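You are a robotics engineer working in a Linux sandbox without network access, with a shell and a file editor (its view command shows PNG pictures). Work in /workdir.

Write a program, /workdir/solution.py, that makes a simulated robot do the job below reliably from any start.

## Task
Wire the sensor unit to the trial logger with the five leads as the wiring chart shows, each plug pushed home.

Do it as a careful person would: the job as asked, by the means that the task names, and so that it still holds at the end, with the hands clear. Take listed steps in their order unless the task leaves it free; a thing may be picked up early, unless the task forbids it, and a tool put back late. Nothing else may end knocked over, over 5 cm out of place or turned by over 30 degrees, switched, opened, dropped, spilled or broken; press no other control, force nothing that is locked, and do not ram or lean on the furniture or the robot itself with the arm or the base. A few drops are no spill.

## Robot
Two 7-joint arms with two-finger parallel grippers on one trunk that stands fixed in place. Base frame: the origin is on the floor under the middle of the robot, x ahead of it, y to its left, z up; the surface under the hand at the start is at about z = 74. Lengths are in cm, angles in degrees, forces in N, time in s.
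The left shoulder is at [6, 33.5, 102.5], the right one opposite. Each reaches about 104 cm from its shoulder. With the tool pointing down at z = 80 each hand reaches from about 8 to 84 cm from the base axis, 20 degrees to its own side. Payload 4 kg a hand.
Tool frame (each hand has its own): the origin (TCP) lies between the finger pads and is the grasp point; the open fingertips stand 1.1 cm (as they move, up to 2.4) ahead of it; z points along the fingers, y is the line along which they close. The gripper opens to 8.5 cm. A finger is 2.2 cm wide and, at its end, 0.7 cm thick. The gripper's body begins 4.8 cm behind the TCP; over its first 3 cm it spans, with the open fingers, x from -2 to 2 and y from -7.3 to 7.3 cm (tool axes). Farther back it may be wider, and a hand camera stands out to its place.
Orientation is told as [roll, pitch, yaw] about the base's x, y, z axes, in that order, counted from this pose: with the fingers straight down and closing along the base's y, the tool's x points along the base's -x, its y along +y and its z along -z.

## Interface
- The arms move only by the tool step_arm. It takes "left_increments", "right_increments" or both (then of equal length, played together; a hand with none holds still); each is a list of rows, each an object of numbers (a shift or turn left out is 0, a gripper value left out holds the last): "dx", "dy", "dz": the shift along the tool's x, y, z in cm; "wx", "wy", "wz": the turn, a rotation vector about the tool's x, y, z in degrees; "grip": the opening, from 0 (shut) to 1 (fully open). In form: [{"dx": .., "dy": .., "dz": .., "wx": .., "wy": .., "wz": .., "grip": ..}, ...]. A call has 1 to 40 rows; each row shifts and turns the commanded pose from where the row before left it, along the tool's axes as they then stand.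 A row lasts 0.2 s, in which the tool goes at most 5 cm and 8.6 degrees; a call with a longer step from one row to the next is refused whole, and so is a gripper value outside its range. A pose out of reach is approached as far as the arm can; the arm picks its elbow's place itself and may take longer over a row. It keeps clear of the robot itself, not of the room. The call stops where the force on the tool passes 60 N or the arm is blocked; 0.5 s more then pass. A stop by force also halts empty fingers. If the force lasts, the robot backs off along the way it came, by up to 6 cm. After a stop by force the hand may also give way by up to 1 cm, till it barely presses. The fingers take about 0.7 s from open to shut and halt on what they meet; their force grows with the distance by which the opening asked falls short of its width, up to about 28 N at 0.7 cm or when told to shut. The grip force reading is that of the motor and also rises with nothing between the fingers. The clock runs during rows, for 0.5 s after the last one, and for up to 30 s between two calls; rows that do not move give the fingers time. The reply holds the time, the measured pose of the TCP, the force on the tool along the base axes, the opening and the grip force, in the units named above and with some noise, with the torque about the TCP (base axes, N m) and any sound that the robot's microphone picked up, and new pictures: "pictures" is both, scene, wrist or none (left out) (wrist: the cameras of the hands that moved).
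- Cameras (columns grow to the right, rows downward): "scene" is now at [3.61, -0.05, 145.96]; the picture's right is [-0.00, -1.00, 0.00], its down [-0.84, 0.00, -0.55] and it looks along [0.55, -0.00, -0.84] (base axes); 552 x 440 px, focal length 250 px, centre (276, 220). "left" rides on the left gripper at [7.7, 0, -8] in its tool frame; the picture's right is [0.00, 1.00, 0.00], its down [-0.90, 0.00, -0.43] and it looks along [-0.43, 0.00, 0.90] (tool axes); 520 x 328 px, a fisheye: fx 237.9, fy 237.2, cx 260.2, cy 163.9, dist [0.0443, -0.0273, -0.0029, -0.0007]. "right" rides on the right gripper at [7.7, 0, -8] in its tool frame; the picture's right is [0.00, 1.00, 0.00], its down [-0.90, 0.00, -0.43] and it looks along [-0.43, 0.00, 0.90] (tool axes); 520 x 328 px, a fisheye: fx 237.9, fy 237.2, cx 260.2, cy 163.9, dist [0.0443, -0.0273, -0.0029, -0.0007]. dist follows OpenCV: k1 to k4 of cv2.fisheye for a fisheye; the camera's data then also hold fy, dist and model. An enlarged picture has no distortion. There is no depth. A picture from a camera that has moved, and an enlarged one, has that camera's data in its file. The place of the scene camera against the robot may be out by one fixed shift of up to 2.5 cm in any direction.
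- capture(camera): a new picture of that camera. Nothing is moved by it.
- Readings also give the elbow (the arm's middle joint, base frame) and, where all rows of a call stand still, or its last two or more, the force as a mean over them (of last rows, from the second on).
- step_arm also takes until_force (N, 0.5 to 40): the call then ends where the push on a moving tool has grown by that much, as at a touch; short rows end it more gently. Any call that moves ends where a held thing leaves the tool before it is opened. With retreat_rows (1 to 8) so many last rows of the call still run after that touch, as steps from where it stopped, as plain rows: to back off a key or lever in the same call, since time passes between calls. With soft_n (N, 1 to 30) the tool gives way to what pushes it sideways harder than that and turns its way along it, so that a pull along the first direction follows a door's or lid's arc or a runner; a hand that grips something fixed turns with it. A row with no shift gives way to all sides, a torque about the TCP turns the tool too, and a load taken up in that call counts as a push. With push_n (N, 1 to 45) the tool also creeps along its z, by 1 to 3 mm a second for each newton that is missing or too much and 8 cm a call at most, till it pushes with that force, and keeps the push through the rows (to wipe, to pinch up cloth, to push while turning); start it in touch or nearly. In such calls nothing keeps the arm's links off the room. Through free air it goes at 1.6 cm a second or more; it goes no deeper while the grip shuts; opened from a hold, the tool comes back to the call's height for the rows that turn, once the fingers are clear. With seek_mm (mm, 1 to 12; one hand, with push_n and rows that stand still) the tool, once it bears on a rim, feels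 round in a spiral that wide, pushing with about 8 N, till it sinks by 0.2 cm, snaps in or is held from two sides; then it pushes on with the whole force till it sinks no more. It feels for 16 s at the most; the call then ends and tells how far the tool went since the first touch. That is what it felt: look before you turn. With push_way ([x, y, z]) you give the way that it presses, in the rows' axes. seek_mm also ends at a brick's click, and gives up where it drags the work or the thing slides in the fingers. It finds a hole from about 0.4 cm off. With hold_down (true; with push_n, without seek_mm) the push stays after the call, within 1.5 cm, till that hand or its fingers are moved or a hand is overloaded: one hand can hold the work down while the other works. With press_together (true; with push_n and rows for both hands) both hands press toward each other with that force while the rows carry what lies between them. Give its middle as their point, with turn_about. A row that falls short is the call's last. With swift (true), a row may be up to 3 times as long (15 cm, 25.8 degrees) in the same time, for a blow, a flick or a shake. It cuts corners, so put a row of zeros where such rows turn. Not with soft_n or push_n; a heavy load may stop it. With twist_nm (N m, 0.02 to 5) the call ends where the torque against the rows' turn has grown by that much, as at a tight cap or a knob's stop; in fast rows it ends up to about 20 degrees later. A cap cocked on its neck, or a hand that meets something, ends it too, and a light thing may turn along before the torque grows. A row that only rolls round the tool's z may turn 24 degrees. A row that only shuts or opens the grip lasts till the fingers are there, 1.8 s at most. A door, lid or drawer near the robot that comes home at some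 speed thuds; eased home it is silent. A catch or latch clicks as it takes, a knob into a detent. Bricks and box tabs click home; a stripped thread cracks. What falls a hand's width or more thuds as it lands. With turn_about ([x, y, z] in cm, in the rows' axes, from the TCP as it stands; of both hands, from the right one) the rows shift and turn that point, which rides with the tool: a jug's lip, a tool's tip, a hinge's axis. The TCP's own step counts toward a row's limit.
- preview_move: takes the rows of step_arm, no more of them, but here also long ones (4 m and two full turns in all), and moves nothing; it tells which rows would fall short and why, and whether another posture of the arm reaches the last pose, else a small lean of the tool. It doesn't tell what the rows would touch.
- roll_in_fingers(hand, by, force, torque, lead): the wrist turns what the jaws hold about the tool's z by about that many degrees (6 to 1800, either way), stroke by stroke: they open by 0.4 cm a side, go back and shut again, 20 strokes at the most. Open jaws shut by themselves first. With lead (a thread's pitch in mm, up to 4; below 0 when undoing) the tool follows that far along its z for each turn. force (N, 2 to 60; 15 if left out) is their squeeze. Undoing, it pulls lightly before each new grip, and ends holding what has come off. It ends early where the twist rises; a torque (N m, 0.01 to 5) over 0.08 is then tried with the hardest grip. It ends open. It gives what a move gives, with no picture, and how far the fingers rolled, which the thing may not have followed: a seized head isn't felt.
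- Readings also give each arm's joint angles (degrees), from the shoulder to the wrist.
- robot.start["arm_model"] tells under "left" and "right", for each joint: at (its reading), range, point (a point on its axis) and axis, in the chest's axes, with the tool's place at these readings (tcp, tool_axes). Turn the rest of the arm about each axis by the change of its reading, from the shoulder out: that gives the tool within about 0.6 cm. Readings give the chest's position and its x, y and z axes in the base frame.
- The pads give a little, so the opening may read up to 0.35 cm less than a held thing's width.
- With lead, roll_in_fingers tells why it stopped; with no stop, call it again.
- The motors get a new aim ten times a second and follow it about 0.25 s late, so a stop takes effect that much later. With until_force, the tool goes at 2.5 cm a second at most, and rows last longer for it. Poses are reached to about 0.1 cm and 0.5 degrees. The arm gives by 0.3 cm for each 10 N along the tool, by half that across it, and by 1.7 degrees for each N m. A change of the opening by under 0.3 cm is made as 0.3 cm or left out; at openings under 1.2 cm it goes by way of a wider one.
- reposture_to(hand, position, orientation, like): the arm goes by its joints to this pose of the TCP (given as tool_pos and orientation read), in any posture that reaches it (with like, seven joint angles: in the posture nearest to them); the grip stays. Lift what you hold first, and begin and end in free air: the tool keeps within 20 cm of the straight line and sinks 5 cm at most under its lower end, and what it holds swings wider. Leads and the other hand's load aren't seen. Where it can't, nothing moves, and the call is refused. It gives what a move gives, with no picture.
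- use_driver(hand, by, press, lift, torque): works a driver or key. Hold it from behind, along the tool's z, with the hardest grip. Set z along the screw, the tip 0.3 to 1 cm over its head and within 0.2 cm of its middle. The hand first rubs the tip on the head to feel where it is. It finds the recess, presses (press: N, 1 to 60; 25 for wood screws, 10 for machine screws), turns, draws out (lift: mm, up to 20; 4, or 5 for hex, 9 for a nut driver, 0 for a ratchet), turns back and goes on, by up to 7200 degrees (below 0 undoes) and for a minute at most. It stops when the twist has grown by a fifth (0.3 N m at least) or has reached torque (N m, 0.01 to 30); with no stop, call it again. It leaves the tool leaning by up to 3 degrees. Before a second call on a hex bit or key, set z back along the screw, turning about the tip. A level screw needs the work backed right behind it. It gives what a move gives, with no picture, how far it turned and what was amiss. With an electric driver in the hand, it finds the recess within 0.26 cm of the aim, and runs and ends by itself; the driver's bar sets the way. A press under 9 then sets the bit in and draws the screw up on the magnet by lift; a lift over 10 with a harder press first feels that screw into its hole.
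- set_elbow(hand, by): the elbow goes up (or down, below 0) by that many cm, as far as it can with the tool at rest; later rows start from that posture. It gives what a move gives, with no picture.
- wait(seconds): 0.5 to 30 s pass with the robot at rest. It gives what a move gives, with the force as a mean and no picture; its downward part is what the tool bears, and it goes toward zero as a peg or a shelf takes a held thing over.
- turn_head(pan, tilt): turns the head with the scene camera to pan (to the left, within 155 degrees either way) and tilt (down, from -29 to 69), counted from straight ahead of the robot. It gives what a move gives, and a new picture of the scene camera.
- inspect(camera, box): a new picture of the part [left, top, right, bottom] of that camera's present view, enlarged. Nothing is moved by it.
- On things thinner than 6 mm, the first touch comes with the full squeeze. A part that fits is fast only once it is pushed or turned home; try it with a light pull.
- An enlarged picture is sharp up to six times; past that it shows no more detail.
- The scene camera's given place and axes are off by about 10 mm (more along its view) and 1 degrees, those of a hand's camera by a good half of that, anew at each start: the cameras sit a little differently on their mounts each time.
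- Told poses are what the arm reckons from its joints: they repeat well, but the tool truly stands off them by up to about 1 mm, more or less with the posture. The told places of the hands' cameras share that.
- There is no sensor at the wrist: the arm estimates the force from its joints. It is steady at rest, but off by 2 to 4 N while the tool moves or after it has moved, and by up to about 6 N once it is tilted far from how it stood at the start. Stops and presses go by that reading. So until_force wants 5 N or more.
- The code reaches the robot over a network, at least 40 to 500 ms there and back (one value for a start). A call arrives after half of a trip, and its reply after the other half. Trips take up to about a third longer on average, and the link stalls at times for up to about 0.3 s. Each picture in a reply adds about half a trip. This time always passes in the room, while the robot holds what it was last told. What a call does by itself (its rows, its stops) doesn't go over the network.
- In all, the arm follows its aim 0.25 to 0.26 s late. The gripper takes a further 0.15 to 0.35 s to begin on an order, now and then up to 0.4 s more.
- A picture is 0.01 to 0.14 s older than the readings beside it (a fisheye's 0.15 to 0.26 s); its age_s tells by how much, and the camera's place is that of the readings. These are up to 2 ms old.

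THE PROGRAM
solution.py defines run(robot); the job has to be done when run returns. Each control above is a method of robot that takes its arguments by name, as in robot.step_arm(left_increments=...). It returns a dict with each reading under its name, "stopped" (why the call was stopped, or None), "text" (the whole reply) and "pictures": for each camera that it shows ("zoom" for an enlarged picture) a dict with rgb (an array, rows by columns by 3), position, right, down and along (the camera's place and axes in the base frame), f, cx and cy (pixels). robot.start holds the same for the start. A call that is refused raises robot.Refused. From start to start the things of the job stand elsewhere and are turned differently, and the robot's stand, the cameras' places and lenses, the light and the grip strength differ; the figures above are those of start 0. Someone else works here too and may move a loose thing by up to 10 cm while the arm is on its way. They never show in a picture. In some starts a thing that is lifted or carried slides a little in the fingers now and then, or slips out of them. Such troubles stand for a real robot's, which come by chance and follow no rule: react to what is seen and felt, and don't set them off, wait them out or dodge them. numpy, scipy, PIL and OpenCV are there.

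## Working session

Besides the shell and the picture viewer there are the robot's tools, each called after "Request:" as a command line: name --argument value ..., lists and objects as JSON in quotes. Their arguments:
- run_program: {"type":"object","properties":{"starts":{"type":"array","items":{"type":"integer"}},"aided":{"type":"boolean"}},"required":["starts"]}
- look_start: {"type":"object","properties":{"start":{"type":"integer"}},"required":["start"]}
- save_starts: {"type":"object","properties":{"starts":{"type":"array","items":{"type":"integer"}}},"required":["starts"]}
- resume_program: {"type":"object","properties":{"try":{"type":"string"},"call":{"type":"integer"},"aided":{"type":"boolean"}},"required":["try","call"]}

Start 0 reads:
clock: 0.0
left_tool_pos: [50.29, 20.51, 104.8]
left_orientation: [-0.1, 0.0, 0.1]
left_contact_force: [0.0, 0.0, 0.0]
left_torque: [0.0, 0.0, 0.0]
left_width: 8.53
left_finger_force: 0.0
left_joint angles: [-4.3, 24.1, -30.8, 79.1, 12.2, 80.0, 153.6]
left_elbow: [22.82, 34.89, 141.0]
right_tool_pos: [42.89, -16.81, 107.31]
right_orientation: [0.0, -0.1, -0.1]
right_contact_force: [0.0, 0.0, 0.0]
right_torque: [0.0, 0.0, 0.0]
right_width: 8.53
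right_finger_force: 0.1
right_joint angles: [-10.3, 18.0, -46.4, 85.9, 13.1, 81.6, 143.2]
right_elbow: [18.19, -36.01, 142.63]
chest position: [-0.01, -0.0, 102.48]
chest axes: [[1.0, 0.0004, 0.0], [-0.0004, 1.0, 0.0], [0.0, 0.0, 1.0]]
head pan, tilt: [-0.3, 56.8]
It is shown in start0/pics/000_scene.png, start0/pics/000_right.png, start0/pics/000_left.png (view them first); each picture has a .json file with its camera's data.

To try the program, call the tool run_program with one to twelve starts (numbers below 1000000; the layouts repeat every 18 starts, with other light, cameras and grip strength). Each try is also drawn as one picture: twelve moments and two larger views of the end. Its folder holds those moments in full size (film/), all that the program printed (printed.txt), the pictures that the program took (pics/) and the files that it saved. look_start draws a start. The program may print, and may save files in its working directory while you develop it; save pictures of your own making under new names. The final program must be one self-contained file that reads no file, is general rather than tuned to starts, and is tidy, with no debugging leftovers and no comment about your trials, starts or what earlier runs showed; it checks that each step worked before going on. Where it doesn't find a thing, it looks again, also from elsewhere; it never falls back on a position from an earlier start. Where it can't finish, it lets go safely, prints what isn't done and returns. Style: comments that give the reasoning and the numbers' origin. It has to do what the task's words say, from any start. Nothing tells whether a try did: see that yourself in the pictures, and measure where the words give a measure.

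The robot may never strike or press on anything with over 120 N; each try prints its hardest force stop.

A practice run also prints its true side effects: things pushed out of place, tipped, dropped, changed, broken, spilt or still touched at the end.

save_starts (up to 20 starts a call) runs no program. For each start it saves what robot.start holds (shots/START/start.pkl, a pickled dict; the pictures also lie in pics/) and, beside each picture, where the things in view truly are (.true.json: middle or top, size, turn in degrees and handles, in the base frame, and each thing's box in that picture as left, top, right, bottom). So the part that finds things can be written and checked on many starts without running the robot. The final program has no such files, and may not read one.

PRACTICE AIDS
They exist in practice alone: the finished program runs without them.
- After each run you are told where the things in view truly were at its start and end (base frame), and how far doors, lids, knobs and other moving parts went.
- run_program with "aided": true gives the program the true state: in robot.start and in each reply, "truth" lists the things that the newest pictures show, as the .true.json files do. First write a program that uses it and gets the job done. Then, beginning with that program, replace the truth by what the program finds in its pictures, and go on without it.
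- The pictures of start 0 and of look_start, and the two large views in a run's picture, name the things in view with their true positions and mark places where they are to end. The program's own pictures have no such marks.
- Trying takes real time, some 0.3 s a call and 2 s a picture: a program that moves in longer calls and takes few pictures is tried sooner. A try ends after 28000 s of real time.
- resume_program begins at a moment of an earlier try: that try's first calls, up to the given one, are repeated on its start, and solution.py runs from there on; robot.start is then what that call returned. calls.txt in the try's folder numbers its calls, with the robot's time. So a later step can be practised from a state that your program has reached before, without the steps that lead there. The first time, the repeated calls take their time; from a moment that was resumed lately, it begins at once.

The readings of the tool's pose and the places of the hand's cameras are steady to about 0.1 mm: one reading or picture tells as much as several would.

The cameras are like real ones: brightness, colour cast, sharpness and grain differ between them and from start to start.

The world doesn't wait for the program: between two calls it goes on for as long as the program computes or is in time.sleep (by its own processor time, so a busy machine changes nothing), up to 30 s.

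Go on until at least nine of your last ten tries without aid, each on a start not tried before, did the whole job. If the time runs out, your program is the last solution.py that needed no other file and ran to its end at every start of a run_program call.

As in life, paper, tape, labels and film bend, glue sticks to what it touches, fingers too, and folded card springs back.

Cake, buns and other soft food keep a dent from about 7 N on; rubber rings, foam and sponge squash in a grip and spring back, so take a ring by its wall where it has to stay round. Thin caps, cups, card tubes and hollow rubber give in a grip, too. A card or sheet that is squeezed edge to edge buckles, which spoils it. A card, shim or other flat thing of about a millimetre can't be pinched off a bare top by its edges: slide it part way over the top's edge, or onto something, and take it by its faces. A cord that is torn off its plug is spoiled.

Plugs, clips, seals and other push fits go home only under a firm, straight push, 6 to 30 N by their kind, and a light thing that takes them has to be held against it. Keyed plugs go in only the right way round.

```bash
cd /workdir; ls -laR . | head -50; for f in start0/pics/*.json; do echo $f; cat $f; echo; done; nproc; python3 -c "import cv2, numpy, scipy; print(cv2.__version__, numpy.__version__, scipy.__version__)"
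```

```text
.:
total 16
drwxr-xr-x  4 agent agent 4096 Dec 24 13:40 .
drwxr-xr-x 22 root  root  4096 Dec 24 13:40 ..
drwxr-xr-x  2 agent agent 4096 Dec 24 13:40 pics
drwxr-xr-x  3 agent agent 4096 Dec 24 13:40 start0

./pics:
total 8
drwxr-xr-x 2 agent agent 4096 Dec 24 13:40 .
drwxr-xr-x 4 agent agent 4096 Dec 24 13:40 ..

./start0:
total 12
drwxr-xr-x 3 agent agent 4096 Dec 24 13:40 .
drwxr-xr-x 4 agent agent 4096 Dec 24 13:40 ..
drwxr-xr-x 2 agent agent 4096 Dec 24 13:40 pics

./start0/pics:
total 884
drwxr-xr-x 2 agent agent   4096 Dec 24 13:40 .
drwxr-xr-x 3 agent agent   4096 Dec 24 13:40 ..
-rw-r--r-- 1 agent agent    267 Jan  1  1970 000_left.json
-rw-r--r-- 1 agent agent 243046 Jan  1  1970 000_left.png
-rw-r--r-- 1 agent agent    272 Jan  1  1970 000_right.json
-rw-r--r-- 1 agent agent 280134 Jan  1  1970 000_right.png
-rw-r--r-- 1 agent agent    193 Jan  1  1970 000_scene.json
-rw-r--r-- 1 agent agent 356078 Jan  1  1970 000_scene.png
start0/pics/000_left.json
{"position": [42.56, 20.51, 112.8], "right": [-0.0004, 1.0, -0.0], "down": [0.9016, 0.0004, 0.4325], "along": [0.4325, 0.0001, -0.9016], "f": 237.9, "cx": 260.2, "cy": 163.9, "fy": 237.2, "dist": [0.0443, -0.0273, -0.0029, -0.0007], "model": "fisheye", "age_s": 0.18}
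start0/pics/000_right.json
{"position": [35.13, -16.76, 115.32], "right": [0.0024, 1.0, 0.0022], "down": [0.9008, -0.0031, 0.4342], "along": [0.4342, 0.0008, -0.9008], "f": 237.9, "cx": 260.2, "cy": 163.9, "fy": 237.2, "dist": [0.0443, -0.0273, -0.0029, -0.0007], "model": "fisheye", "age_s": 0.198}
start0/pics/000_scene.json
{"position": [3.61, -0.05, 145.96], "right": [-0.0049, -1.0, 0.0], "down": [-0.8372, 0.0041, -0.5469], "along": [0.5469, -0.0027, -0.8372], "f": 249.9, "cx": 276.0, "cy": 220.0, "age_s": 0.102}
2
4.12.0 2.3.5 1.16.1
```

View /workdir/start0/pics/000_scene.png

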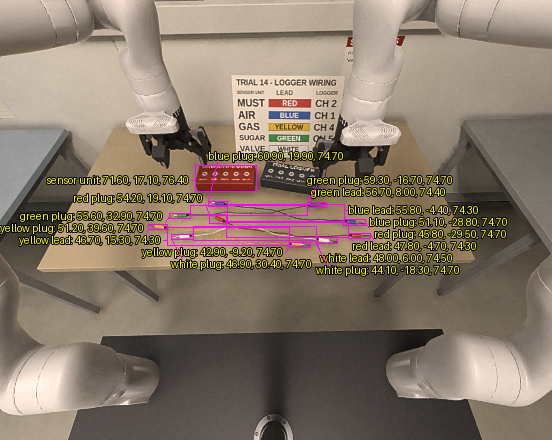

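View /workdir/start0/pics/000_left.png

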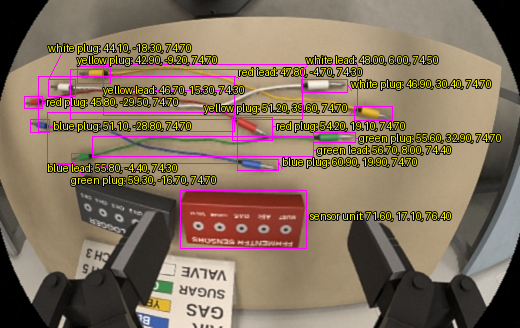

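View /workdir/start0/pics/000_right.png

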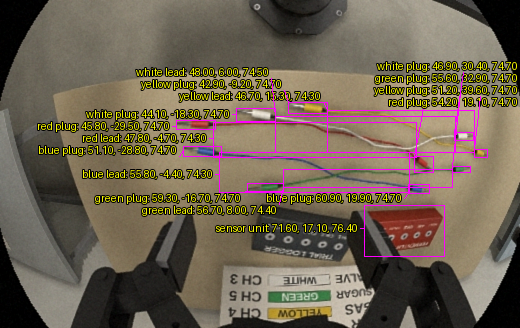

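Request:
save_starts --starts '[0,1,2,3,4,5,6,7,8,9,10,11,12,13,14,15,16,17]'

```text
shots/0: start.pkl, pics/000_scene.true.json, pics/000_right.true.json, pics/000_left.true.json
shots/1: start.pkl, pics/000_scene.true.json, pics/000_right.true.json, pics/000_left.true.json
shots/2: start.pkl, pics/000_scene.true.json, pics/000_right.true.json, pics/000_left.true.json
shots/3: start.pkl, pics/000_scene.true.json, pics/000_right.true.json, pics/000_left.true.json
shots/4: start.pkl, pics/000_scene.true.json, pics/000_right.true.json, pics/000_left.true.json
shots/5: start.pkl, pics/000_scene.true.json, pics/000_right.true.json, pics/000_left.true.json
shots/6: start.pkl, pics/000_scene.true.json, pics/000_right.true.json, pics/000_left.true.json
shots/7: start.pkl, pics/000_scene.true.json, pics/000_right.true.json, pics/000_left.true.json
shots/8: start.pkl, pics/000_scene.true.json, pics/000_right.true.json, pics/000_left.true.json
shots/9: start.pkl, pics/000_scene.true.json, pics/000_right.true.json, pics/000_left.true.json
shots/10: start.pkl, pics/000_scene.true.json, pics/000_right.true.json, pics/000_left.true.json
shots/11: start.pkl, pics/000_scene.true.json, pics/000_right.true.json, pics/000_left.true.json
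shots/12: start.pkl, pics/000_scene.true.json, pics/000_right.true.json, pics/000_left.true.json
shots/13: start.pkl, pics/000_scene.true.json, pics/000_right.true.json, pics/000_left.true.json
shots/14: start.pkl, pics/000_scene.true.json, pics/000_right.true.json, pics/000_left.true.json
shots/15: start.pkl, pics/000_scene.true.json, pics/000_right.true.json, pics/000_left.true.json
shots/16: start.pkl, pics/000_scene.true.json, pics/000_right.true.json, pics/000_left.true.json
shots/17: start.pkl, pics/000_scene.true.json, pics/000_right.true.json, pics/000_left.true.json
```

```bash
cd /workdir; mkdir -p v; python3 -c "
import pickle,numpy as np,cv2
ims=[]
for i in range(18):
    s=pickle.load(open(f'shots/{i}/start.pkl','rb'))
    im=s['pictures']['scene']['rgb'][40:300,90:460]
    im=cv2.resize(im,None,fx=1.7,fy=1.7,interpolation=cv2.INTER_CUBIC)
    cv2.putText(im,str(i),(5,25),0,1,(255,255,0),2)
    ims.append(im)
for k in range(2):
    g=np.vstack([np.hstack(ims[k*9+r*3:k*9+r*3+3]) for r in range(3)])
    cv2.imwrite(f'v/grid{k}.png',g[:,:,::-1])
"
```

```text
(no output)
```

View /workdir/v/grid0.png

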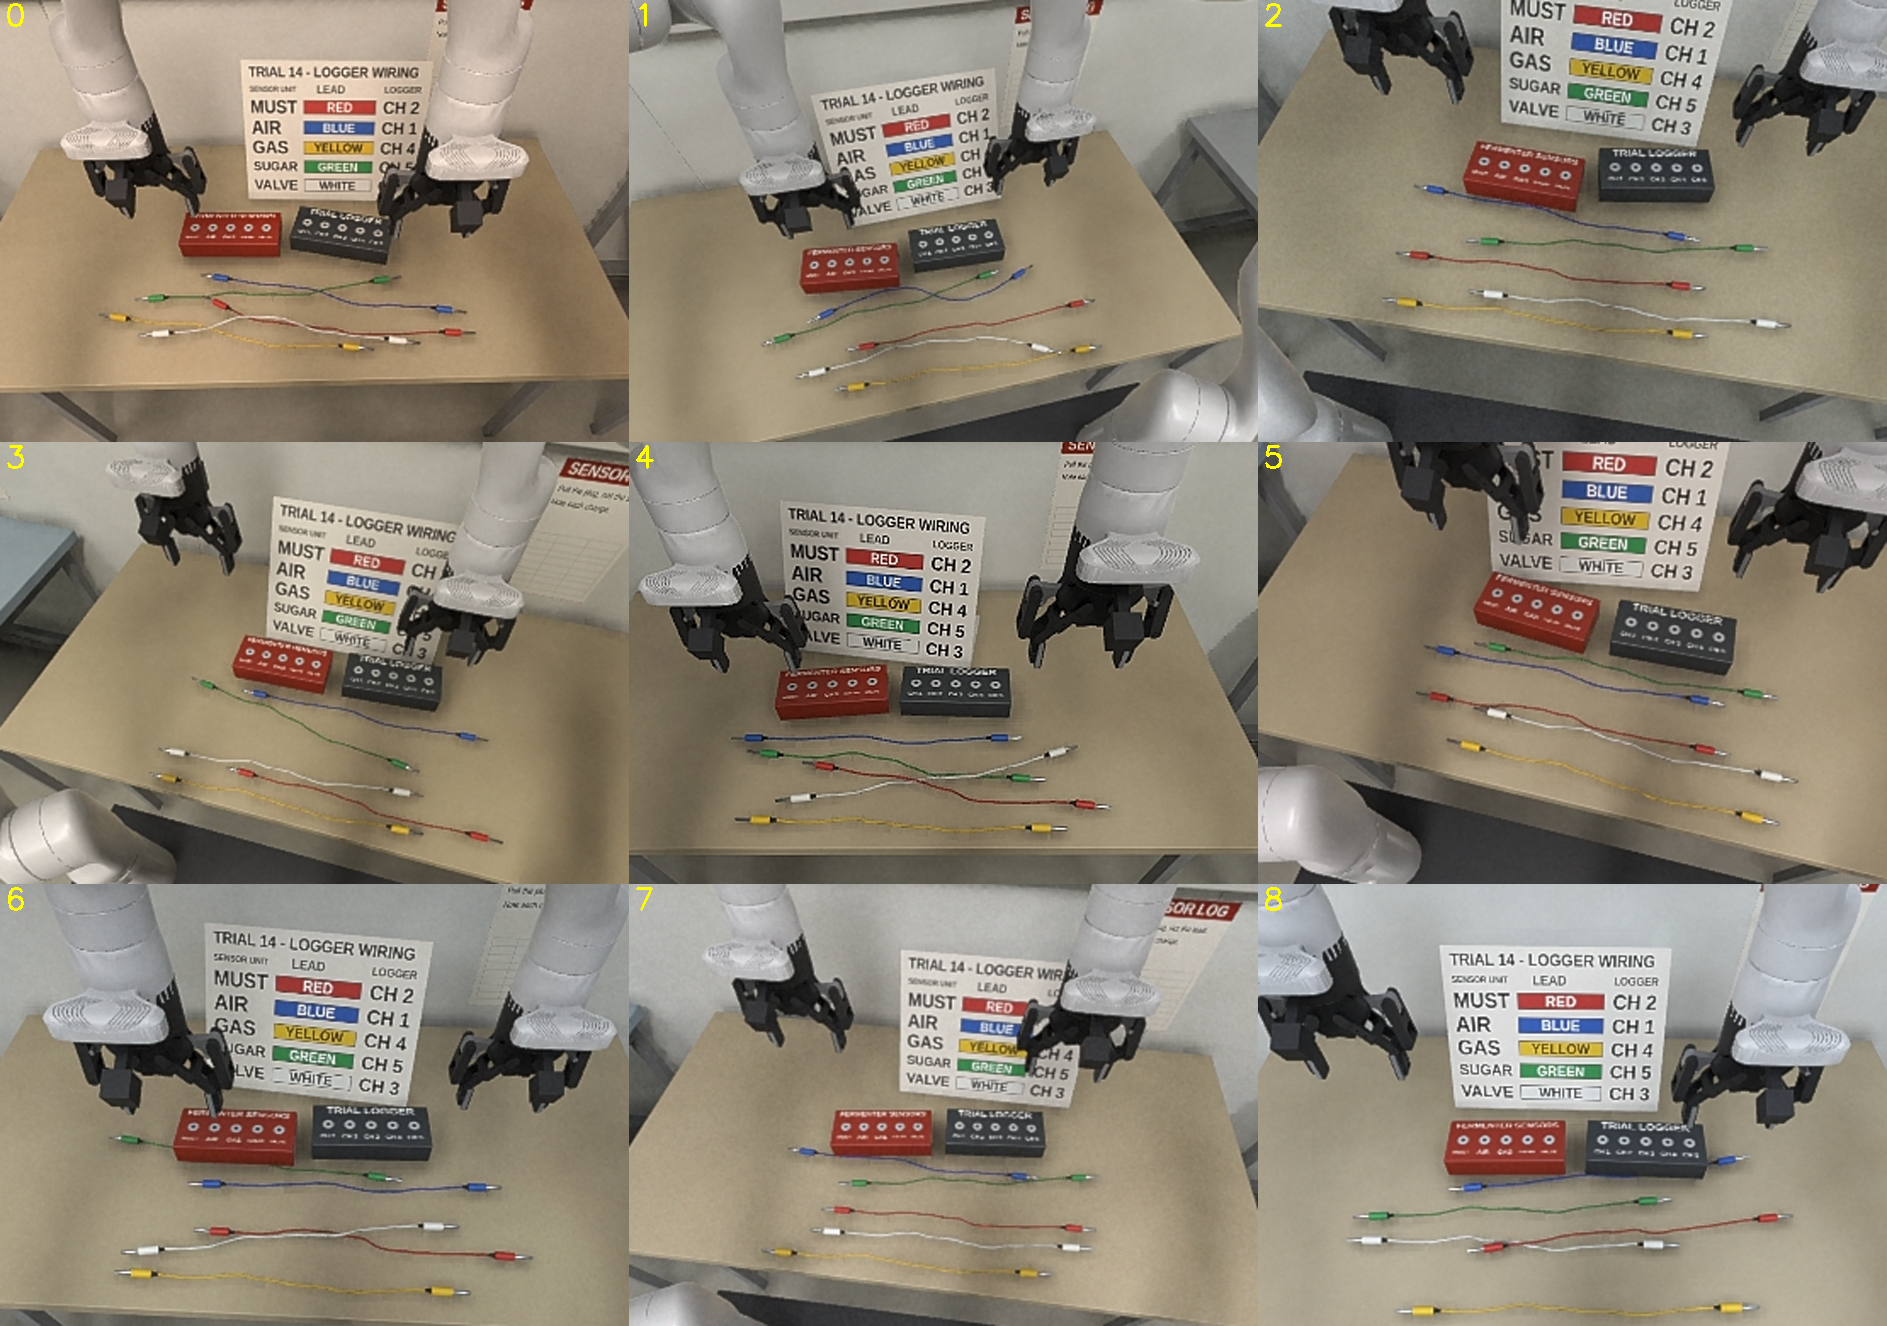

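View /workdir/v/grid1.png

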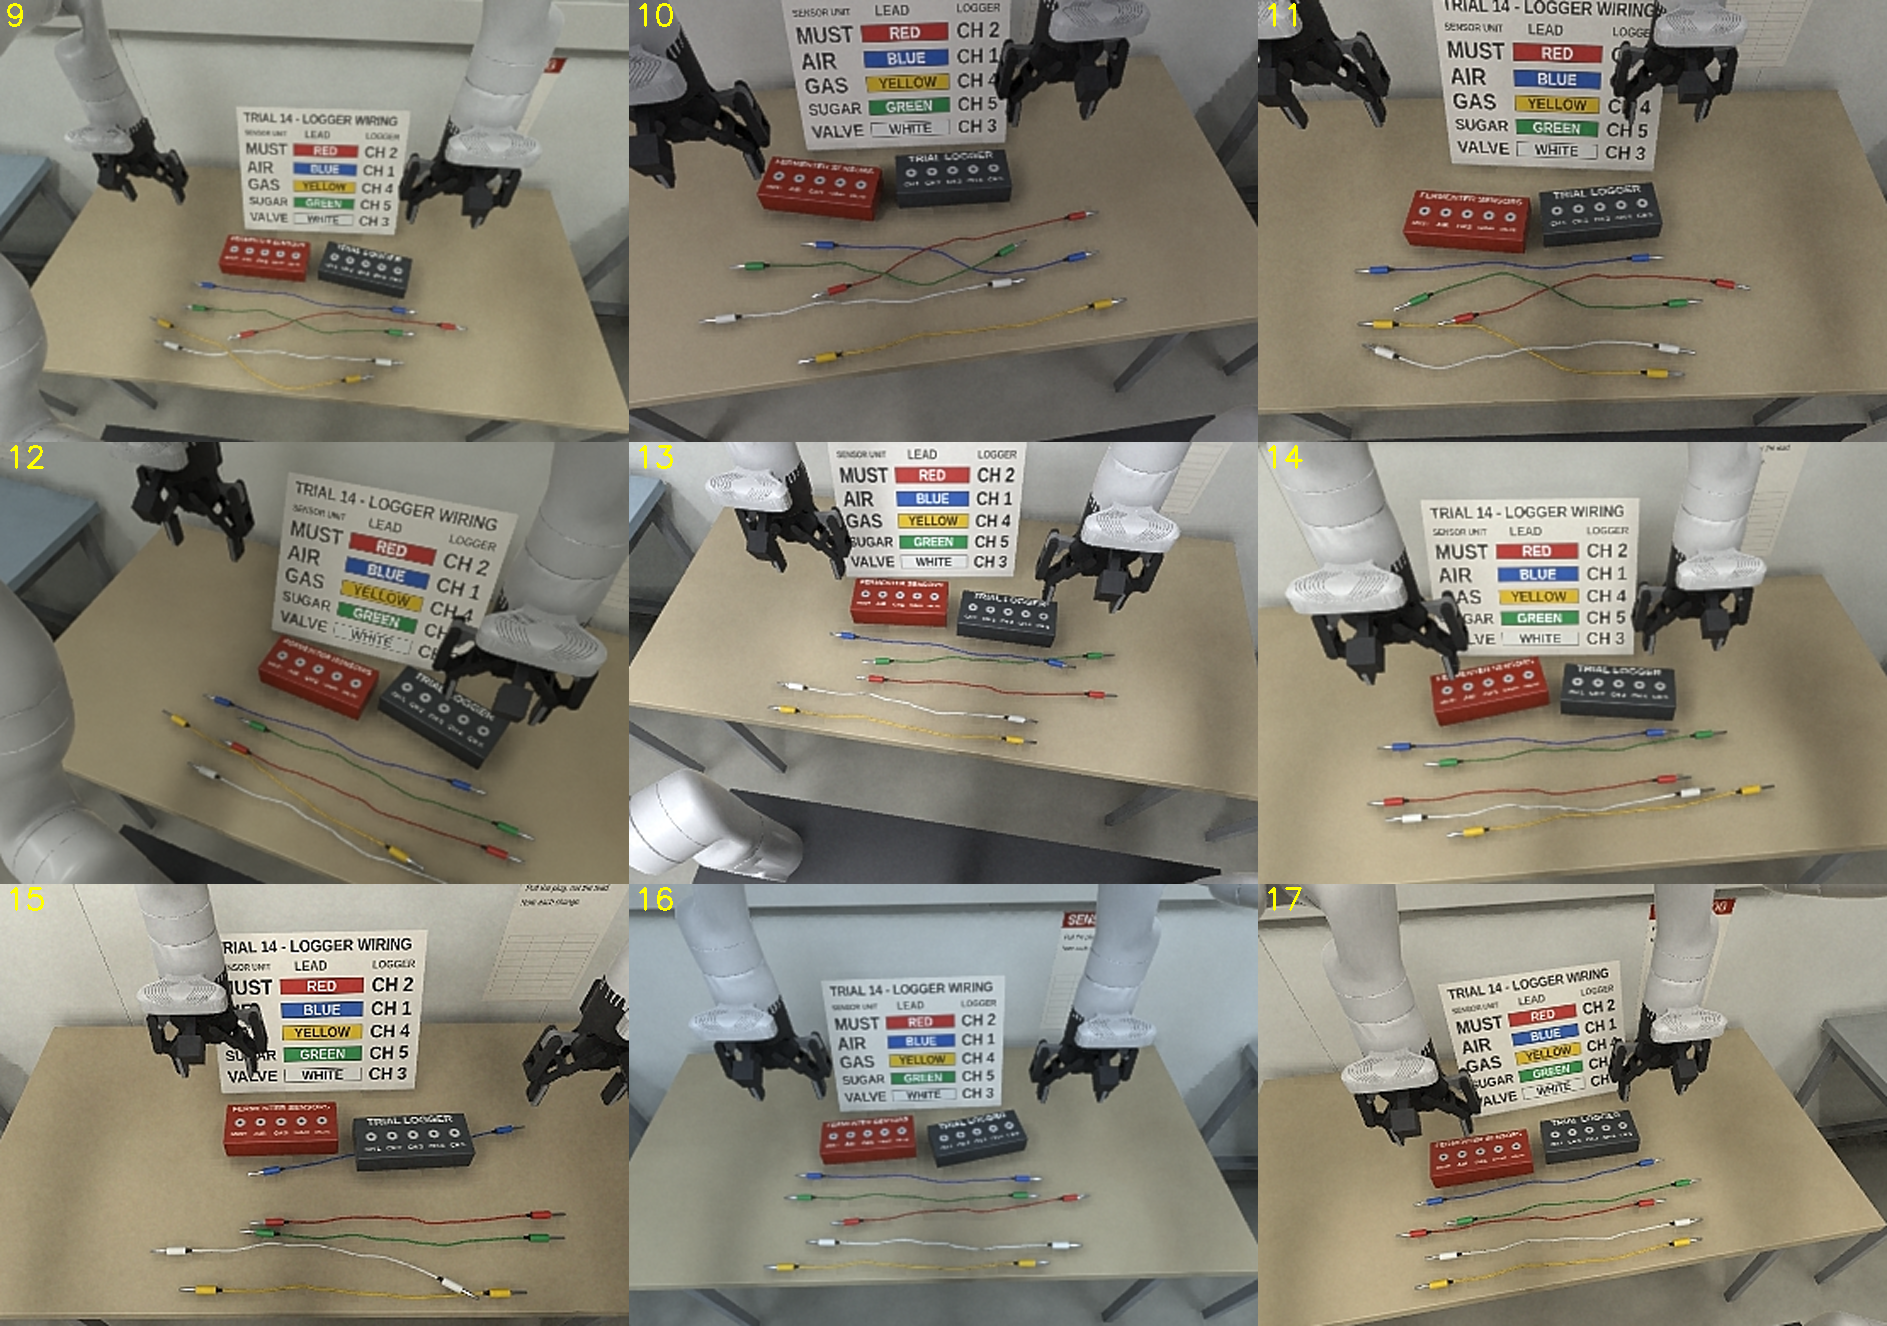

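```bash
cd /workdir; python3 -c "
import json,pickle,numpy as np
for i in range(18):
    s=pickle.load(open(f'shots/{i}/start.pkl','rb'))
    T={}
    for c in ['scene','left','right']:
        t=json.load(open(f'shots/{i}/pics/000_{c}.true.json'))
        for th in t['things']:
            T[(th['name'],tuple(th['centre']))]=th
    print(i,'chest',s['chest position'],'head',s['head pan, tilt'],'L',s['left_tool_pos'],'R',s['right_tool_pos'],'cam',s['pictures']['scene']['position'],s['pictures']['scene']['f'],s['pictures']['left']['f'])
    print('   ',[(k[0],v['centre'],v.get('yaw')) for k,v in T.items() if 'plug' not in k[0] and 'lead' not in k[0]])
    print('   ',' '.join('%s(%.0f,%.0f,%.1f|%d,%d)'%(k[0][0],*v['centre'],v['yaw'],v['tilt']) for k,v in T.items() if 'plug' in k[0]))
"
cat > solution.py <<'E'
import numpy as np
def run(robot):
    print([m for m in dir(robot) if not m.startswith('_')])
    r=robot.inspect(camera='scene',box=[220,60,360,170]); print(r['text'], {k:(v.shape if k=='rgb' else v) for k,v in r['pictures']['zoom'].items()})
    r=robot.inspect(camera='left',box=[170,180,320,260]); print(r['text'], {k:(v.shape if k=='rgb' else v) for k,v in r['pictures']['zoom'].items()})
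    r=robot.inspect(camera='left',box=[290,65,400,150]); print({k:(v.shape if k=='rgb' else v) for k,v in r['pictures']['zoom'].items()})
    r=robot.step_arm(left_increments=[dict(dx=-0.6,dy=2,dz=4)]*5,pictures='wrist'); print(r['text'])
    r=robot.inspect(camera='left',box=[160,60,360,260]); print({k:(v.shape if k=='rgb' else v) for k,v in r['pictures']['zoom'].items()})
    r=robot.preview_move(left_increments=[dict(wx=90)]); print(r)
E
```

```text
0 chest [-0.01, -0.0, 102.48] head [-0.3, 56.8] L [50.29, 20.51, 104.8] R [42.89, -16.81, 107.31] cam [ 3.6100e+00 -5.0000e-02  1.4596e+02] 249.9 237.9
    [('sensor unit', [71.6, 17.1, 76.4], -92.0)]
    r(54,19,74.7|151,90) r(46,-30,74.7|-3,90) b(61,20,74.7|169,90) b(51,-29,74.7|-11,90) y(51,40,74.7|169,90) y(43,-9,74.7|-8,90) g(56,33,74.7|-177,90) g(59,-17,74.7|8,90) w(47,30,74.7|-175,90) w(44,-18,74.7|-10,90)
1 chest [-0.01, -0.01, 102.47] head [-13.9, 60.5] L [45.14, 8.73, 103.3] R [47.62, -26.23, 102.79] cam [  2.73  -2.05 145.39] 218.2 237.9
    [('sensor unit', [56.0, 8.2, 76.4], -97.0)]
    r(36,8,74.7|179,90) r(36,-42,74.7|0,90) b(46,16,74.7|17,90) b(47,-31,74.7|-157,90) y(28,11,74.7|177,90) y(26,-38,74.7|-2,90) g(42,26,74.7|-173,90) g(48,-23,74.7|8,90) w(33,19,74.7|3,90) w(27,-30,74.8|136,92)
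2 chest [-0.0, 0.01, 102.48] head [8.6, 65.6] L [47.25, 26.91, 105.42] R [50.71, -19.52, 101.39] cam [  1.95   1.14 144.66] 255.0 237.9
    [('trial logger', [64.4, -6.8, 76.4], -81.0)]
    r(40,35,74.7|-179,90) r(42,-15,74.7|2,90) b(55,36,74.7|176,90) b(52,-13,74.7|-3,90) y(30,34,74.7|-178,90) y(32,-15,74.7|3,90) g(45,23,74.7|-173,90) g(52,-26,74.7|8,90) w(34,20,74.7|-178,90) w(37,-30,74.7|3,90)
3 chest [0.01, -0.02, 102.48] head [14.8, 62.1] L [50.58, 32.59, 106.72] R [45.42, -7.46, 103.05] cam [  2.42   2.12 145.16] 217.2 237.9
    [('trial logger', [59.2, -2.5, 76.4], -86.0)]
    r(29,24,74.7|179,90) r(28,-26,74.7|-1,90) b(49,28,74.7|-179,90) b(50,-22,74.7|2,90) y(24,39,74.7|-178,90) y(26,-11,74.7|3,90) g(49,40,74.7|169,90) g(40,-9,74.7|-10,90) w(30,39,74.7|-176,90) w(34,-10,74.7|5,90)
4 chest [-0.01, 0.0, 102.5] head [-0.2, 53.4] L [48.78, 23.81, 104.16] R [43.32, -15.39, 110.13] cam [ 4.1600e+00 -4.0000e-02  1.4652e+02] 269.2 237.9
    [('sensor unit', [69.9, 22.3, 76.4], -85.0)]
    r(53,23,74.7|168,90) r(44,-26,74.7|-8,90) b(59,38,74.7|179,90) b(59,-12,74.7|0,90) y(42,32,74.7|178,90) y(40,-18,74.7|-1,90) g(56,34,74.7|-6,90) g(50,-15,74.7|175,90) w(46,26,74.7|-173,90) w(56,-22,74.7|20,90)
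5 chest [0.01, -0.0, 102.48] head [13.2, 67.5] L [39.92, 22.73, 109.9] R [44.58, -11.32, 106.49] cam [  1.5    1.67 144.43] 264.2 237.9
    [('trial logger', [56.4, -2.8, 76.4], -88.0)]
    r(35,37,74.7|4,90) r(36,-13,74.7|5,90) b(44,39,74.7|-179,90) b(46,-11,74.7|2,90) y(27,28,74.7|178,90) y(26,-22,74.7|-1,90) g(48,30,74.7|-179,90) g(49,-20,74.7|2,90) w(34,26,74.7|179,90) w(34,-24,74.7|0,90)
6 chest [-0.01, 0.0, 102.48] head [2.0, 54.9] L [42.31, 17.96, 108.42] R [50.32, -20.7, 102.87] cam [  3.91   0.34 146.27] 287.0 237.9
    [('trial logger', [67.2, -6.8, 76.4], -89.0)]
    r(46,20,74.7|0,90) r(43,-30,74.7|178,90) b(55,23,74.7|-179,90) b(57,-27,74.7|2,90) y(37,31,74.7|179,90) y(36,-19,74.7|0,90) g(65,40,74.7|169,90) g(58,-9,74.7|-6,90) w(41,31,74.7|-173,90) w(48,-18,74.7|1,90)
7 chest [0.02, 0.03, 102.48] head [7.0, 60.5] L [46.85, 27.46, 107.87] R [44.95, -9.71, 108.63] cam [  2.91   1.05 145.39] 225.5 237.9
    [('sensor unit', [54.6, 22.1, 76.4], -83.0)]
    r(35,28,74.7|-178,90) r(37,-22,74.7|3,90) b(48,40,74.8|15,92) b(48,-10,74.7|179,90) y(25,37,74.7|-178,90) y(27,-13,74.7|3,90) g(42,26,74.7|-172,90) g(50,-23,74.7|9,90) w(30,29,74.7|-177,90) w(33,-21,74.7|4,90)
8 chest [-0.01, -0.01, 102.5] head [1.3, 55.6] L [46.8, 27.53, 109.93] R [43.5, -14.78, 105.95] cam [  3.81   0.22 146.15] 281.8 237.9
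    [('trial logger', [62.7, -9.5, 76.5], -92.0)]
    r(42,18,74.7|1,89) r(49,-31,74.7|-173,90) b(55,23,74.7|-172,90) b(62,-26,75.0|53,96) y(31,28,74.7|-179,90) y(33,-22,74.7|2,90) g(48,39,74.7|-176,90) g(52,-11,74.7|5,90) w(44,39,74.7|180,90) w(44,-11,74.7|0,90)
9 chest [0.01, 0.01, 102.49] head [6.8, 58.7] L [52.35, 37.39, 102.49] R [44.17, -12.81, 109.93] cam [  3.24   1.05 145.67] 206.1 237.9
    [('sensor unit', [60.6, 21.3, 76.4], -91.0)]
    r(39,23,74.7|22,90) r(46,-25,74.7|176,90) b(52,36,74.7|177,90) b(49,-14,74.7|-2,90) y(40,43,74.7|-16,90) y(31,-4,74.7|-166,90) g(45,36,74.7|2,90) g(43,-13,74.7|179,90) w(35,39,74.7|-10,90) w(36,-10,74.7|180,90)
10 chest [0.02, 0.01, 102.47] head [-8.1, 60.5] L [42.44, 17.67, 109.27] R [49.67, -21.94, 106.26] cam [  2.89  -1.21 145.39] 279.3 237.9
    [('trial logger', [68.2, -13.0, 76.4], -94.0)]
    r(47,12,74.7|12,90) r(57,-37,74.7|-175,90) b(57,14,74.7|169,90) b(48,-34,74.7|8,90) y(34,14,74.7|-177,90) y(38,-36,74.7|4,90) g(54,26,74.7|-5,90) g(51,-21,74.7|-148,89) w(44,31,74.7|180,90) w(44,-19,74.7|1,90)
11 chest [0.0, 0.0, 102.49] head [-1.1, 62.9] L [47.51, 26.4, 107.59] R [52.41, -14.22, 102.88] cam [  2.55  -0.15 145.03] 267.2 237.9
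    [('trial logger', [56.5, -6.8, 76.4], -85.0)]
    r(36,19,74.7|-167,90) r(41,-30,74.7|-14,90) b(46,35,74.7|-179,90) b(48,-15,74.7|2,90) y(36,32,74.7|177,90) y(25,-16,74.7|-4,90) g(40,27,74.7|26,90) g(38,-21,74.7|-176,90) w(31,31,74.7|158,90) w(29,-18,74.7|-13,90)
12 chest [-0.02, -0.0, 102.48] head [22.4, 59.7] L [48.2, 39.45, 108.67] R [37.56, -2.1, 106.97] cam [  2.46   3.32 145.51] 270.2 237.9
    [('sensor unit', [56.6, 26.7, 76.4], -94.0)]
    r(37,35,74.7|174,90) r(35,-14,74.7|-1,90) b(45,44,74.7|179,90) b(45,-6,74.7|0,90) y(38,49,74.7|168,90) y(28,0,74.7|-11,90) g(42,34,74.7|176,90) g(40,-15,74.7|-3,90) w(30,38,74.7|175,90) w(27,-11,74.7|-4,90)
13 chest [0.01, 0.0, 102.49] head [9.4, 66.6] L [45.53, 29.65, 103.28] R [44.6, -11.17, 104.27] cam [  1.76   1.22 144.53] 225.0 237.9
    [('sensor unit', [65.8, 22.6, 76.4], -84.0)]
    r(45,25,74.7|-176,90) r(49,-25,74.7|5,90) b(56,34,74.7|1,90) b(56,-16,74.7|178,89) y(35,41,74.7|-180,90) y(36,-8,74.7|1,90) g(50,25,74.7|-169,90) g(60,-24,74.7|12,90) w(40,42,74.7|179,90) w(40,-8,74.7|0,90)
14 chest [-0.01, -0.0, 102.48] head [-3.8, 54.5] L [43.19, 15.87, 108.29] R [51.14, -18.42, 102.44] cam [  3.98  -0.63 146.34] 281.8 237.9
    [('trial logger', [66.3, -13.1, 76.4], -99.0)]
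    r(46,30,74.7|-180,90) r(46,-20,74.7|1,90) b(58,30,74.7|178,90) b(57,-20,74.7|-1,90) y(39,16,74.7|-176,90) y(43,-34,74.7|6,90) g(53,21,74.7|-178,90) g(56,-29,74.7|3,90) w(43,26,74.7|179,90) w(44,-24,74.7|4,90)
15 chest [0.01, -0.01, 102.47] head [1.1, 57.6] L [52.56, 13.71, 102.01] R [44.08, -31.78, 105.03] cam [  3.48   0.17 145.83] 264.3 237.9
    [('sensor unit', [62.8, 6.9, 76.4], -89.0)]
    r(43,8,74.7|-179,90) r(44,-41,74.7|2,90) b(54,10,74.7|13,90) b(64,-39,74.7|-170,90) y(30,19,74.7|179,90) y(30,-31,74.7|1,90) g(41,10,74.7|174,90) g(39,-40,74.7|0,90) w(37,25,74.7|177,90) w(30,-23,74.8|20,93)
16 chest [0.01, -0.02, 102.49] head [-1.2, 56.3] L [49.35, 22.79, 106.53] R [50.1, -21.2, 104.02] cam [  3.7   -0.19 146.05] 228.9 237.9
    [('trial logger', [65.6, -8.6, 76.4], -77.0)]
    r(44,20,74.7|-175,90) r(49,-29,74.7|6,90) b(57,30,74.7|177,90) b(55,-20,74.7|-2,90) y(34,32,74.7|179,90) y(34,-18,74.7|0,90) g(51,31,74.7|179,90) g(50,-18,74.7|0,90) w(40,25,74.7|177,90) w(38,-25,74.7|-2,90)
17 chest [-0.01, 0.01, 102.47] head [-10.1, 56.1] L [44.78, 10.41, 104.71] R [49.02, -23.42, 103.45] cam [  3.58  -1.64 146.08] 233.5 237.9
    [('trial logger', [65.0, -17.5, 76.4], -90.0)]
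    r(47,23,74.7|178,90) r(46,-27,74.7|-1,90) b(54,20,74.7|-178,90) b(56,-30,74.7|3,90) y(35,19,74.7|180,90) y(35,-31,74.7|1,90) g(48,13,74.7|-179,90) g(49,-36,74.7|2,90) w(41,17,74.7|178,90) w(40,-33,74.7|-1,90)
```

Request:
run_program --starts '[0]' --aided true

```text
start 0: the program ran to its end; ended at 5 s after 6 calls; force stops 0; side effects: none; picture: runs/002_start0/film.png
truly, at the start (base frame, cm): red lead middle [47.8, -4.7, 74.3]; red plug middle [54.2, 19.1, 74.7], turned 151.0 degrees; red plug middle [45.8, -29.5, 74.7], turned -3.0 degrees; blue lead middle [55.8, -4.4, 74.3]; blue plug middle [60.9, 19.9, 74.7], turned 169.0 degrees; blue plug middle [51.1, -28.8, 74.7], turned -11.0 degrees; yellow lead middle [46.7, 15.3, 74.3]; yellow plug middle [51.2, 39.6, 74.7], turned 169.0 degrees; yellow plug middle [42.9, -9.2, 74.7], turned -8.0 degrees; green lead middle [56.7, 8.0, 74.4]; green plug middle [55.6, 32.9, 74.7], turned -177.0 degrees; green plug middle [59.3, -16.7, 74.7], turned 8.0 degrees; white lead middle [48.0, 6.0, 74.5]; white plug middle [46.9, 30.4, 74.7], turned -175.0 degrees; white plug middle [44.1, -18.3, 74.7], turned -10.0 degrees; sensor unit middle [71.6, 17.1, 76.4], turned -92.0 degrees
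truly, at the end (base frame, cm): red lead middle [47.8, -4.7, 74.3]; red plug middle [54.2, 19.1, 74.7], turned 151.0 degrees; red plug middle [45.8, -29.5, 74.7], turned -3.0 degrees; blue lead middle [55.8, -4.4, 74.3]; blue plug middle [60.9, 19.9, 74.7], turned 169.0 degrees; blue plug middle [51.1, -28.8, 74.7], turned -11.0 degrees; yellow lead middle [46.7, 15.3, 74.3]; yellow plug middle [51.2, 39.6, 74.7], turned 169.0 degrees; yellow plug middle [42.9, -9.2, 74.7], turned -8.0 degrees; green lead middle [56.7, 8.0, 74.4]; green plug middle [55.6, 32.9, 74.7], turned -177.0 degrees; green plug middle [59.3, -16.7, 74.7], turned 8.0 degrees; white lead middle [48.0, 6.0, 74.5]; white plug middle [46.9, 30.4, 74.7], turned -175.0 degrees; white plug middle [44.1, -18.3, 74.7], turned -10.0 degrees; sensor unit middle [71.6, 17.1, 76.4], turned -92.0 degrees
([ 4.324e-01,  6.000e-04, -9.017e-01]), 'f': 549.3, 'cx': 260.4, 'cy': 271.1, 'age_s': 0.199, 'rgb': (520, 520, 3)}
{'stopped': None, 'text': 'every row is in reach', 'every row is in reach': '', 'truth': [{'name': 'red lead', 'centre': [47.8, -4.7, 74.3], 'corners': [[46.0, -26.1, 74.7], [46.0, -26.1, 74.7], [52.5, 16.1, 74.7], [52.5, 16.1, 74.7]], 'top_z': 74.7}, {'name': 'red plug', 'centre': [54.2, 19.1, 74.7], 'size': [1.4, 1.4, 7.2], 'yaw': 151.0, 'tilt': 90, 'foot_top_z': [73.9, 75.5]}, {'name': 'red plug', 'centre': [45.8, -29.5, 74.7], 'size': [1.4, 1.4, 7.2], 'yaw': -3.0, 'tilt': 90, 'foot_top_z': [73.9, 75.5]}, {'name': 'blue lead', 'centre': [55.8, -4.4, 74.3], 'corners': [[51.8, -25.5, 74.7], [51.8, -25.5, 74.7], [60.3, 16.6, 74.7], [60.3, 16.6, 74.7]], 'top_z': 74.7}, {'name': 'blue plug', 'centre': [60.9, 19.9, 74.7], 'size': [1.4, 1.4, 7.2], 'yaw': 169.0, 'tilt': 90, 'foot_top_z': [73.9, 75.5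]}, {'name': 'blue plug', 'centre': [51.1, -28.8, 74.7], 'size': [1.4, 1.4, 7.2], 'yaw': -11.0, 'tilt': 90, 'foot_top_z': [73.9, 75.5]}, {'name': 'yellow lead', 'centre': [46.7, 15.3, 74.3], 'corners': [[43.4, -5.8, 74.7], [43.4, -5.8, 74.7], [50.6, 36.3, 74.7], [50.6, 36.3, 74.7]], 'top_z': 74.7}, {'name': 'yellow plug', 'centre': [51.2, 39.6, 74.7], 'size': [1.4, 1.4, 7.2], 'yaw': 169.0, 'tilt': 90, 'foot_top_z': [73.9, 75.5]}, {'name': 'yellow plug', 'centre': [42.9, -9.2, 74.7], 'size': [1.4, 1.4, 7.2], 'yaw': -8.0, 'tilt': 90, 'foot_top_z': [73.9, 75.5]}, {'name': 'green lead', 'centre': [56.7, 8.0, 74.4], 'corners': [[55.8, 29.5, 74.7], [58.8, -13.3, 74.7], [58.8, -13.3, 74.7], [55.8, 29.5, 74.7]], 'top_z': 74.7}, {'name': 'green plug', 'centre': [55.6, 32.9, 74.7], 'size': [1.4, 1.4, 7.2], 'yaw': -177.0, 'tilt': 90, 'foot_top_z': [73.9, 75.5]}, {'name': 'green plug', 'centre': [59.3, -16.7, 74.7], 'size': [1.4, 1.4, 7.2], 'yaw': 8.0, 'tilt': 90, 'foot_top_z': [73.9, 75.5]}, {'name': 'white lead', 'centre': [48.0, 6.0, 74.5], 'corners': [[44.8, -15.0, 74.7], [44.8, -15.0, 74.7], [47.2, 27.0, 74.7], [47.2, 27.0, 74.7]], 'top_z': 74.7}, {'name': 'white plug', 'centre': [46.9, 30.4, 74.7], 'size': [1.4, 1.4, 7.2], 'yaw': -175.0, 'tilt': 90, 'foot_top_z': [73.9, 75.5]}, {'name': 'white plug', 'centre': [44.1, -18.3, 74.7], 'size': [1.4, 1.4, 7.2], 'yaw': -10.0, 'tilt': 90, 'foot_top_z': [73.9, 75.5]}, {'name': 'sensor unit', 'centre': [71.6, 17.1, 76.4], 'size': [22.0, 10.0, 4.8], 'yaw': -92.0, 'tilt': 0, 'foot_top_z': [74.0, 78.8]}], 'pictures': {}}
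```

```bash
cd /workdir; ls -R runs; cut -c1-400 runs/002_start0/printed.txt | head -60; cat runs/002_start0/calls.txt
```

```text
runs:
002_start0

runs/002_start0:
calls.txt
film
film.png
pics
printed.txt
solution.py

runs/002_start0/film:
00_0s.png
01_0s.png
02_0s.png
03_0s.png
04_0s.png
05_0s.png
06_5s.png
07_5s.png
08_5s.png
09_5s.png
10_5s.png
11_5s.png

runs/002_start0/pics:
000_left.json
000_left.png
000_right.json
000_right.png
000_scene.json
000_scene.png
001_zoom.json
001_zoom.png
002_zoom.json
002_zoom.png
003_zoom.json
003_zoom.png
004_left.json
004_left.png
005_zoom.json
005_zoom.png
['Refused', 'start']
3.94 times; it has an f, cx and cy of its own {'position': array([ 3.6100e+00, -5.0000e-02,  1.4596e+02]), 'right': array([-0.0053, -1.    ,  0.    ]), 'down': array([-0.8372,  0.0044, -0.5469]), 'along': array([ 0.5469, -0.0029, -0.8372]), 'f': 985.2, 'cx': 220.8, 'cy': 634.0, 'age_s': 0.101, 'rgb': (440, 552, 3)}
3.18 times; it has an f, cx and cy of its own {'position': array([ 42.57,  20.49, 112.8 ]), 'right': array([0.e+00, 1.e+00, 1.e-04]), 'down': array([ 0.9017, -0.    ,  0.4325]), 'along': array([ 0.4325,  0.    , -0.9017]), 'f': 756.1, 'cx': 315.9, 'cy': 65.2, 'age_s': 0.209, 'rgb': (520, 520, 3)}
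{'position': array([ 42.57,  20.49, 112.8 ]), 'right': array([-4.e-04,  1.e+00,  1.e-04]), 'down': array([9.017e-01, 3.000e-04, 4.325e-01]), 'along': array([ 4.325e-01,  1.000e-04, -9.017e-01]), 'f': 905.0, 'cx': -114.3, 'cy': 511.5, 'age_s': 0.194, 'rgb': (520, 520, 3)}
clock: 3.4
left_tool_pos: [53.31, 30.46, 84.78]
left_orientation: [-0.1, 0.0, 0.1]
left_contact_force: [1.4, 0.1, -0.9]
left_torque: [-0.15, 0.16, 0.0]
left_width: 8.53
left_finger_force: 0.0
left_joint angles: [-13.8, 38.1, -25.9, 96.6, 20.5, 50.0, 159.3]
left_elbow: [30.89, 39.7, 135.8]
right_tool_pos: [42.89, -16.8, 107.31]
right_orientation: [0.0, -0.2, -0.1]
right_contact_force: [-1.2, -1.5, 0.2]
right_torque: [0.26, -0.19, -0.02]
right_width: 8.53
right_finger_force: 0.0
right_joint angles: [-10.2, 18.0, -46.5, 85.9, 13.1, 81.6, 143.2]
right_elbow: [18.19, -36.01, 142.63]
left joints allow a turn about the tool's z of: [50.0, -360.0]
chest position: [-0.01, -0.0, 102.48]
chest axes: [[1.0, 0.0001, 0.0], [-0.0001, 1.0, 0.0], [0.0, 0.0, 1.0]]
head pan, tilt: [-0.3, 56.8]
{'position': array([45.53, 30.49, 92.79]), 'right': array([-7.e-04,  1.e+00,  3.e-04]), 'down': array([9.017e-01, 5.000e-04, 4.325e-01]), 'along': array([ 4.324e-01,  6.000e-04, -9.017e-01]), 'f': 549.3, 'cx': 260.4, 'cy': 271.1, 'age_s': 0.199, 'rgb': (520, 520, 3)}
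{'stopped': None, 'text': 'every row is in reach', 'every row is in reach': '', 'truth': [{'name': 'red lead', 'centre': [47.8, -4.7, 74.3], 'corners': [[46.0, -26.1, 74.7], [46.0, -26.1, 74.7], [52.5, 16.1, 74.7], [52.5, 16.1, 74.7]], 'top_z': 74.7}, {'name': 'red plug', 'centre': [54.2, 19.1, 74.7], 'size': [1.4, 1.4, 7.2], 'yaw': 151.0, 'tilt': 90, 'foot_top_z': [73.9, 75.5]}, {'name': 'red plu
1 0.2 s inspect
2 0.7 s inspect
3 1.2 s inspect
4 3.4 s step_arm
5 4.0 s inspect
6 4.5 s preview_move
```

```bash
cd /workdir; cat > mont.py <<'E'
import sys,cv2,numpy as np,os
def mont(files,out,cols=3,scale=1.0):
    ims=[cv2.imread(f) if isinstance(f,str) else f for f in files]
    h=max(i.shape[0] for i in ims); w=max(i.shape[1] for i in ims)
    rows=(len(ims)+cols-1)//cols
    g=np.zeros((rows*h,cols*w,3),np.uint8)
    for k,i in enumerate(ims):
        i=i.copy()
        if isinstance(files[k],str): cv2.putText(i,os.path.basename(files[k])[:-4],(3,14),0,0.5,(0,255,255),1)
        g[k//cols*h:k//cols*h+i.shape[0],k%cols*w:k%cols*w+i.shape[1]]=i
    if scale!=1: g=cv2.resize(g,None,fx=scale,fy=scale,interpolation=cv2.INTER_AREA if scale<1 else cv2.INTER_CUBIC)
    cv2.imwrite(out,g)
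if __name__=='__main__':
    mont(sys.argv[4:],sys.argv[1],int(sys.argv[2]),float(sys.argv[3]))
E
python3 mont.py v/m.png 3 1 runs/002_start0/pics/00[1-5]*.png
```

```text
(no output)
```

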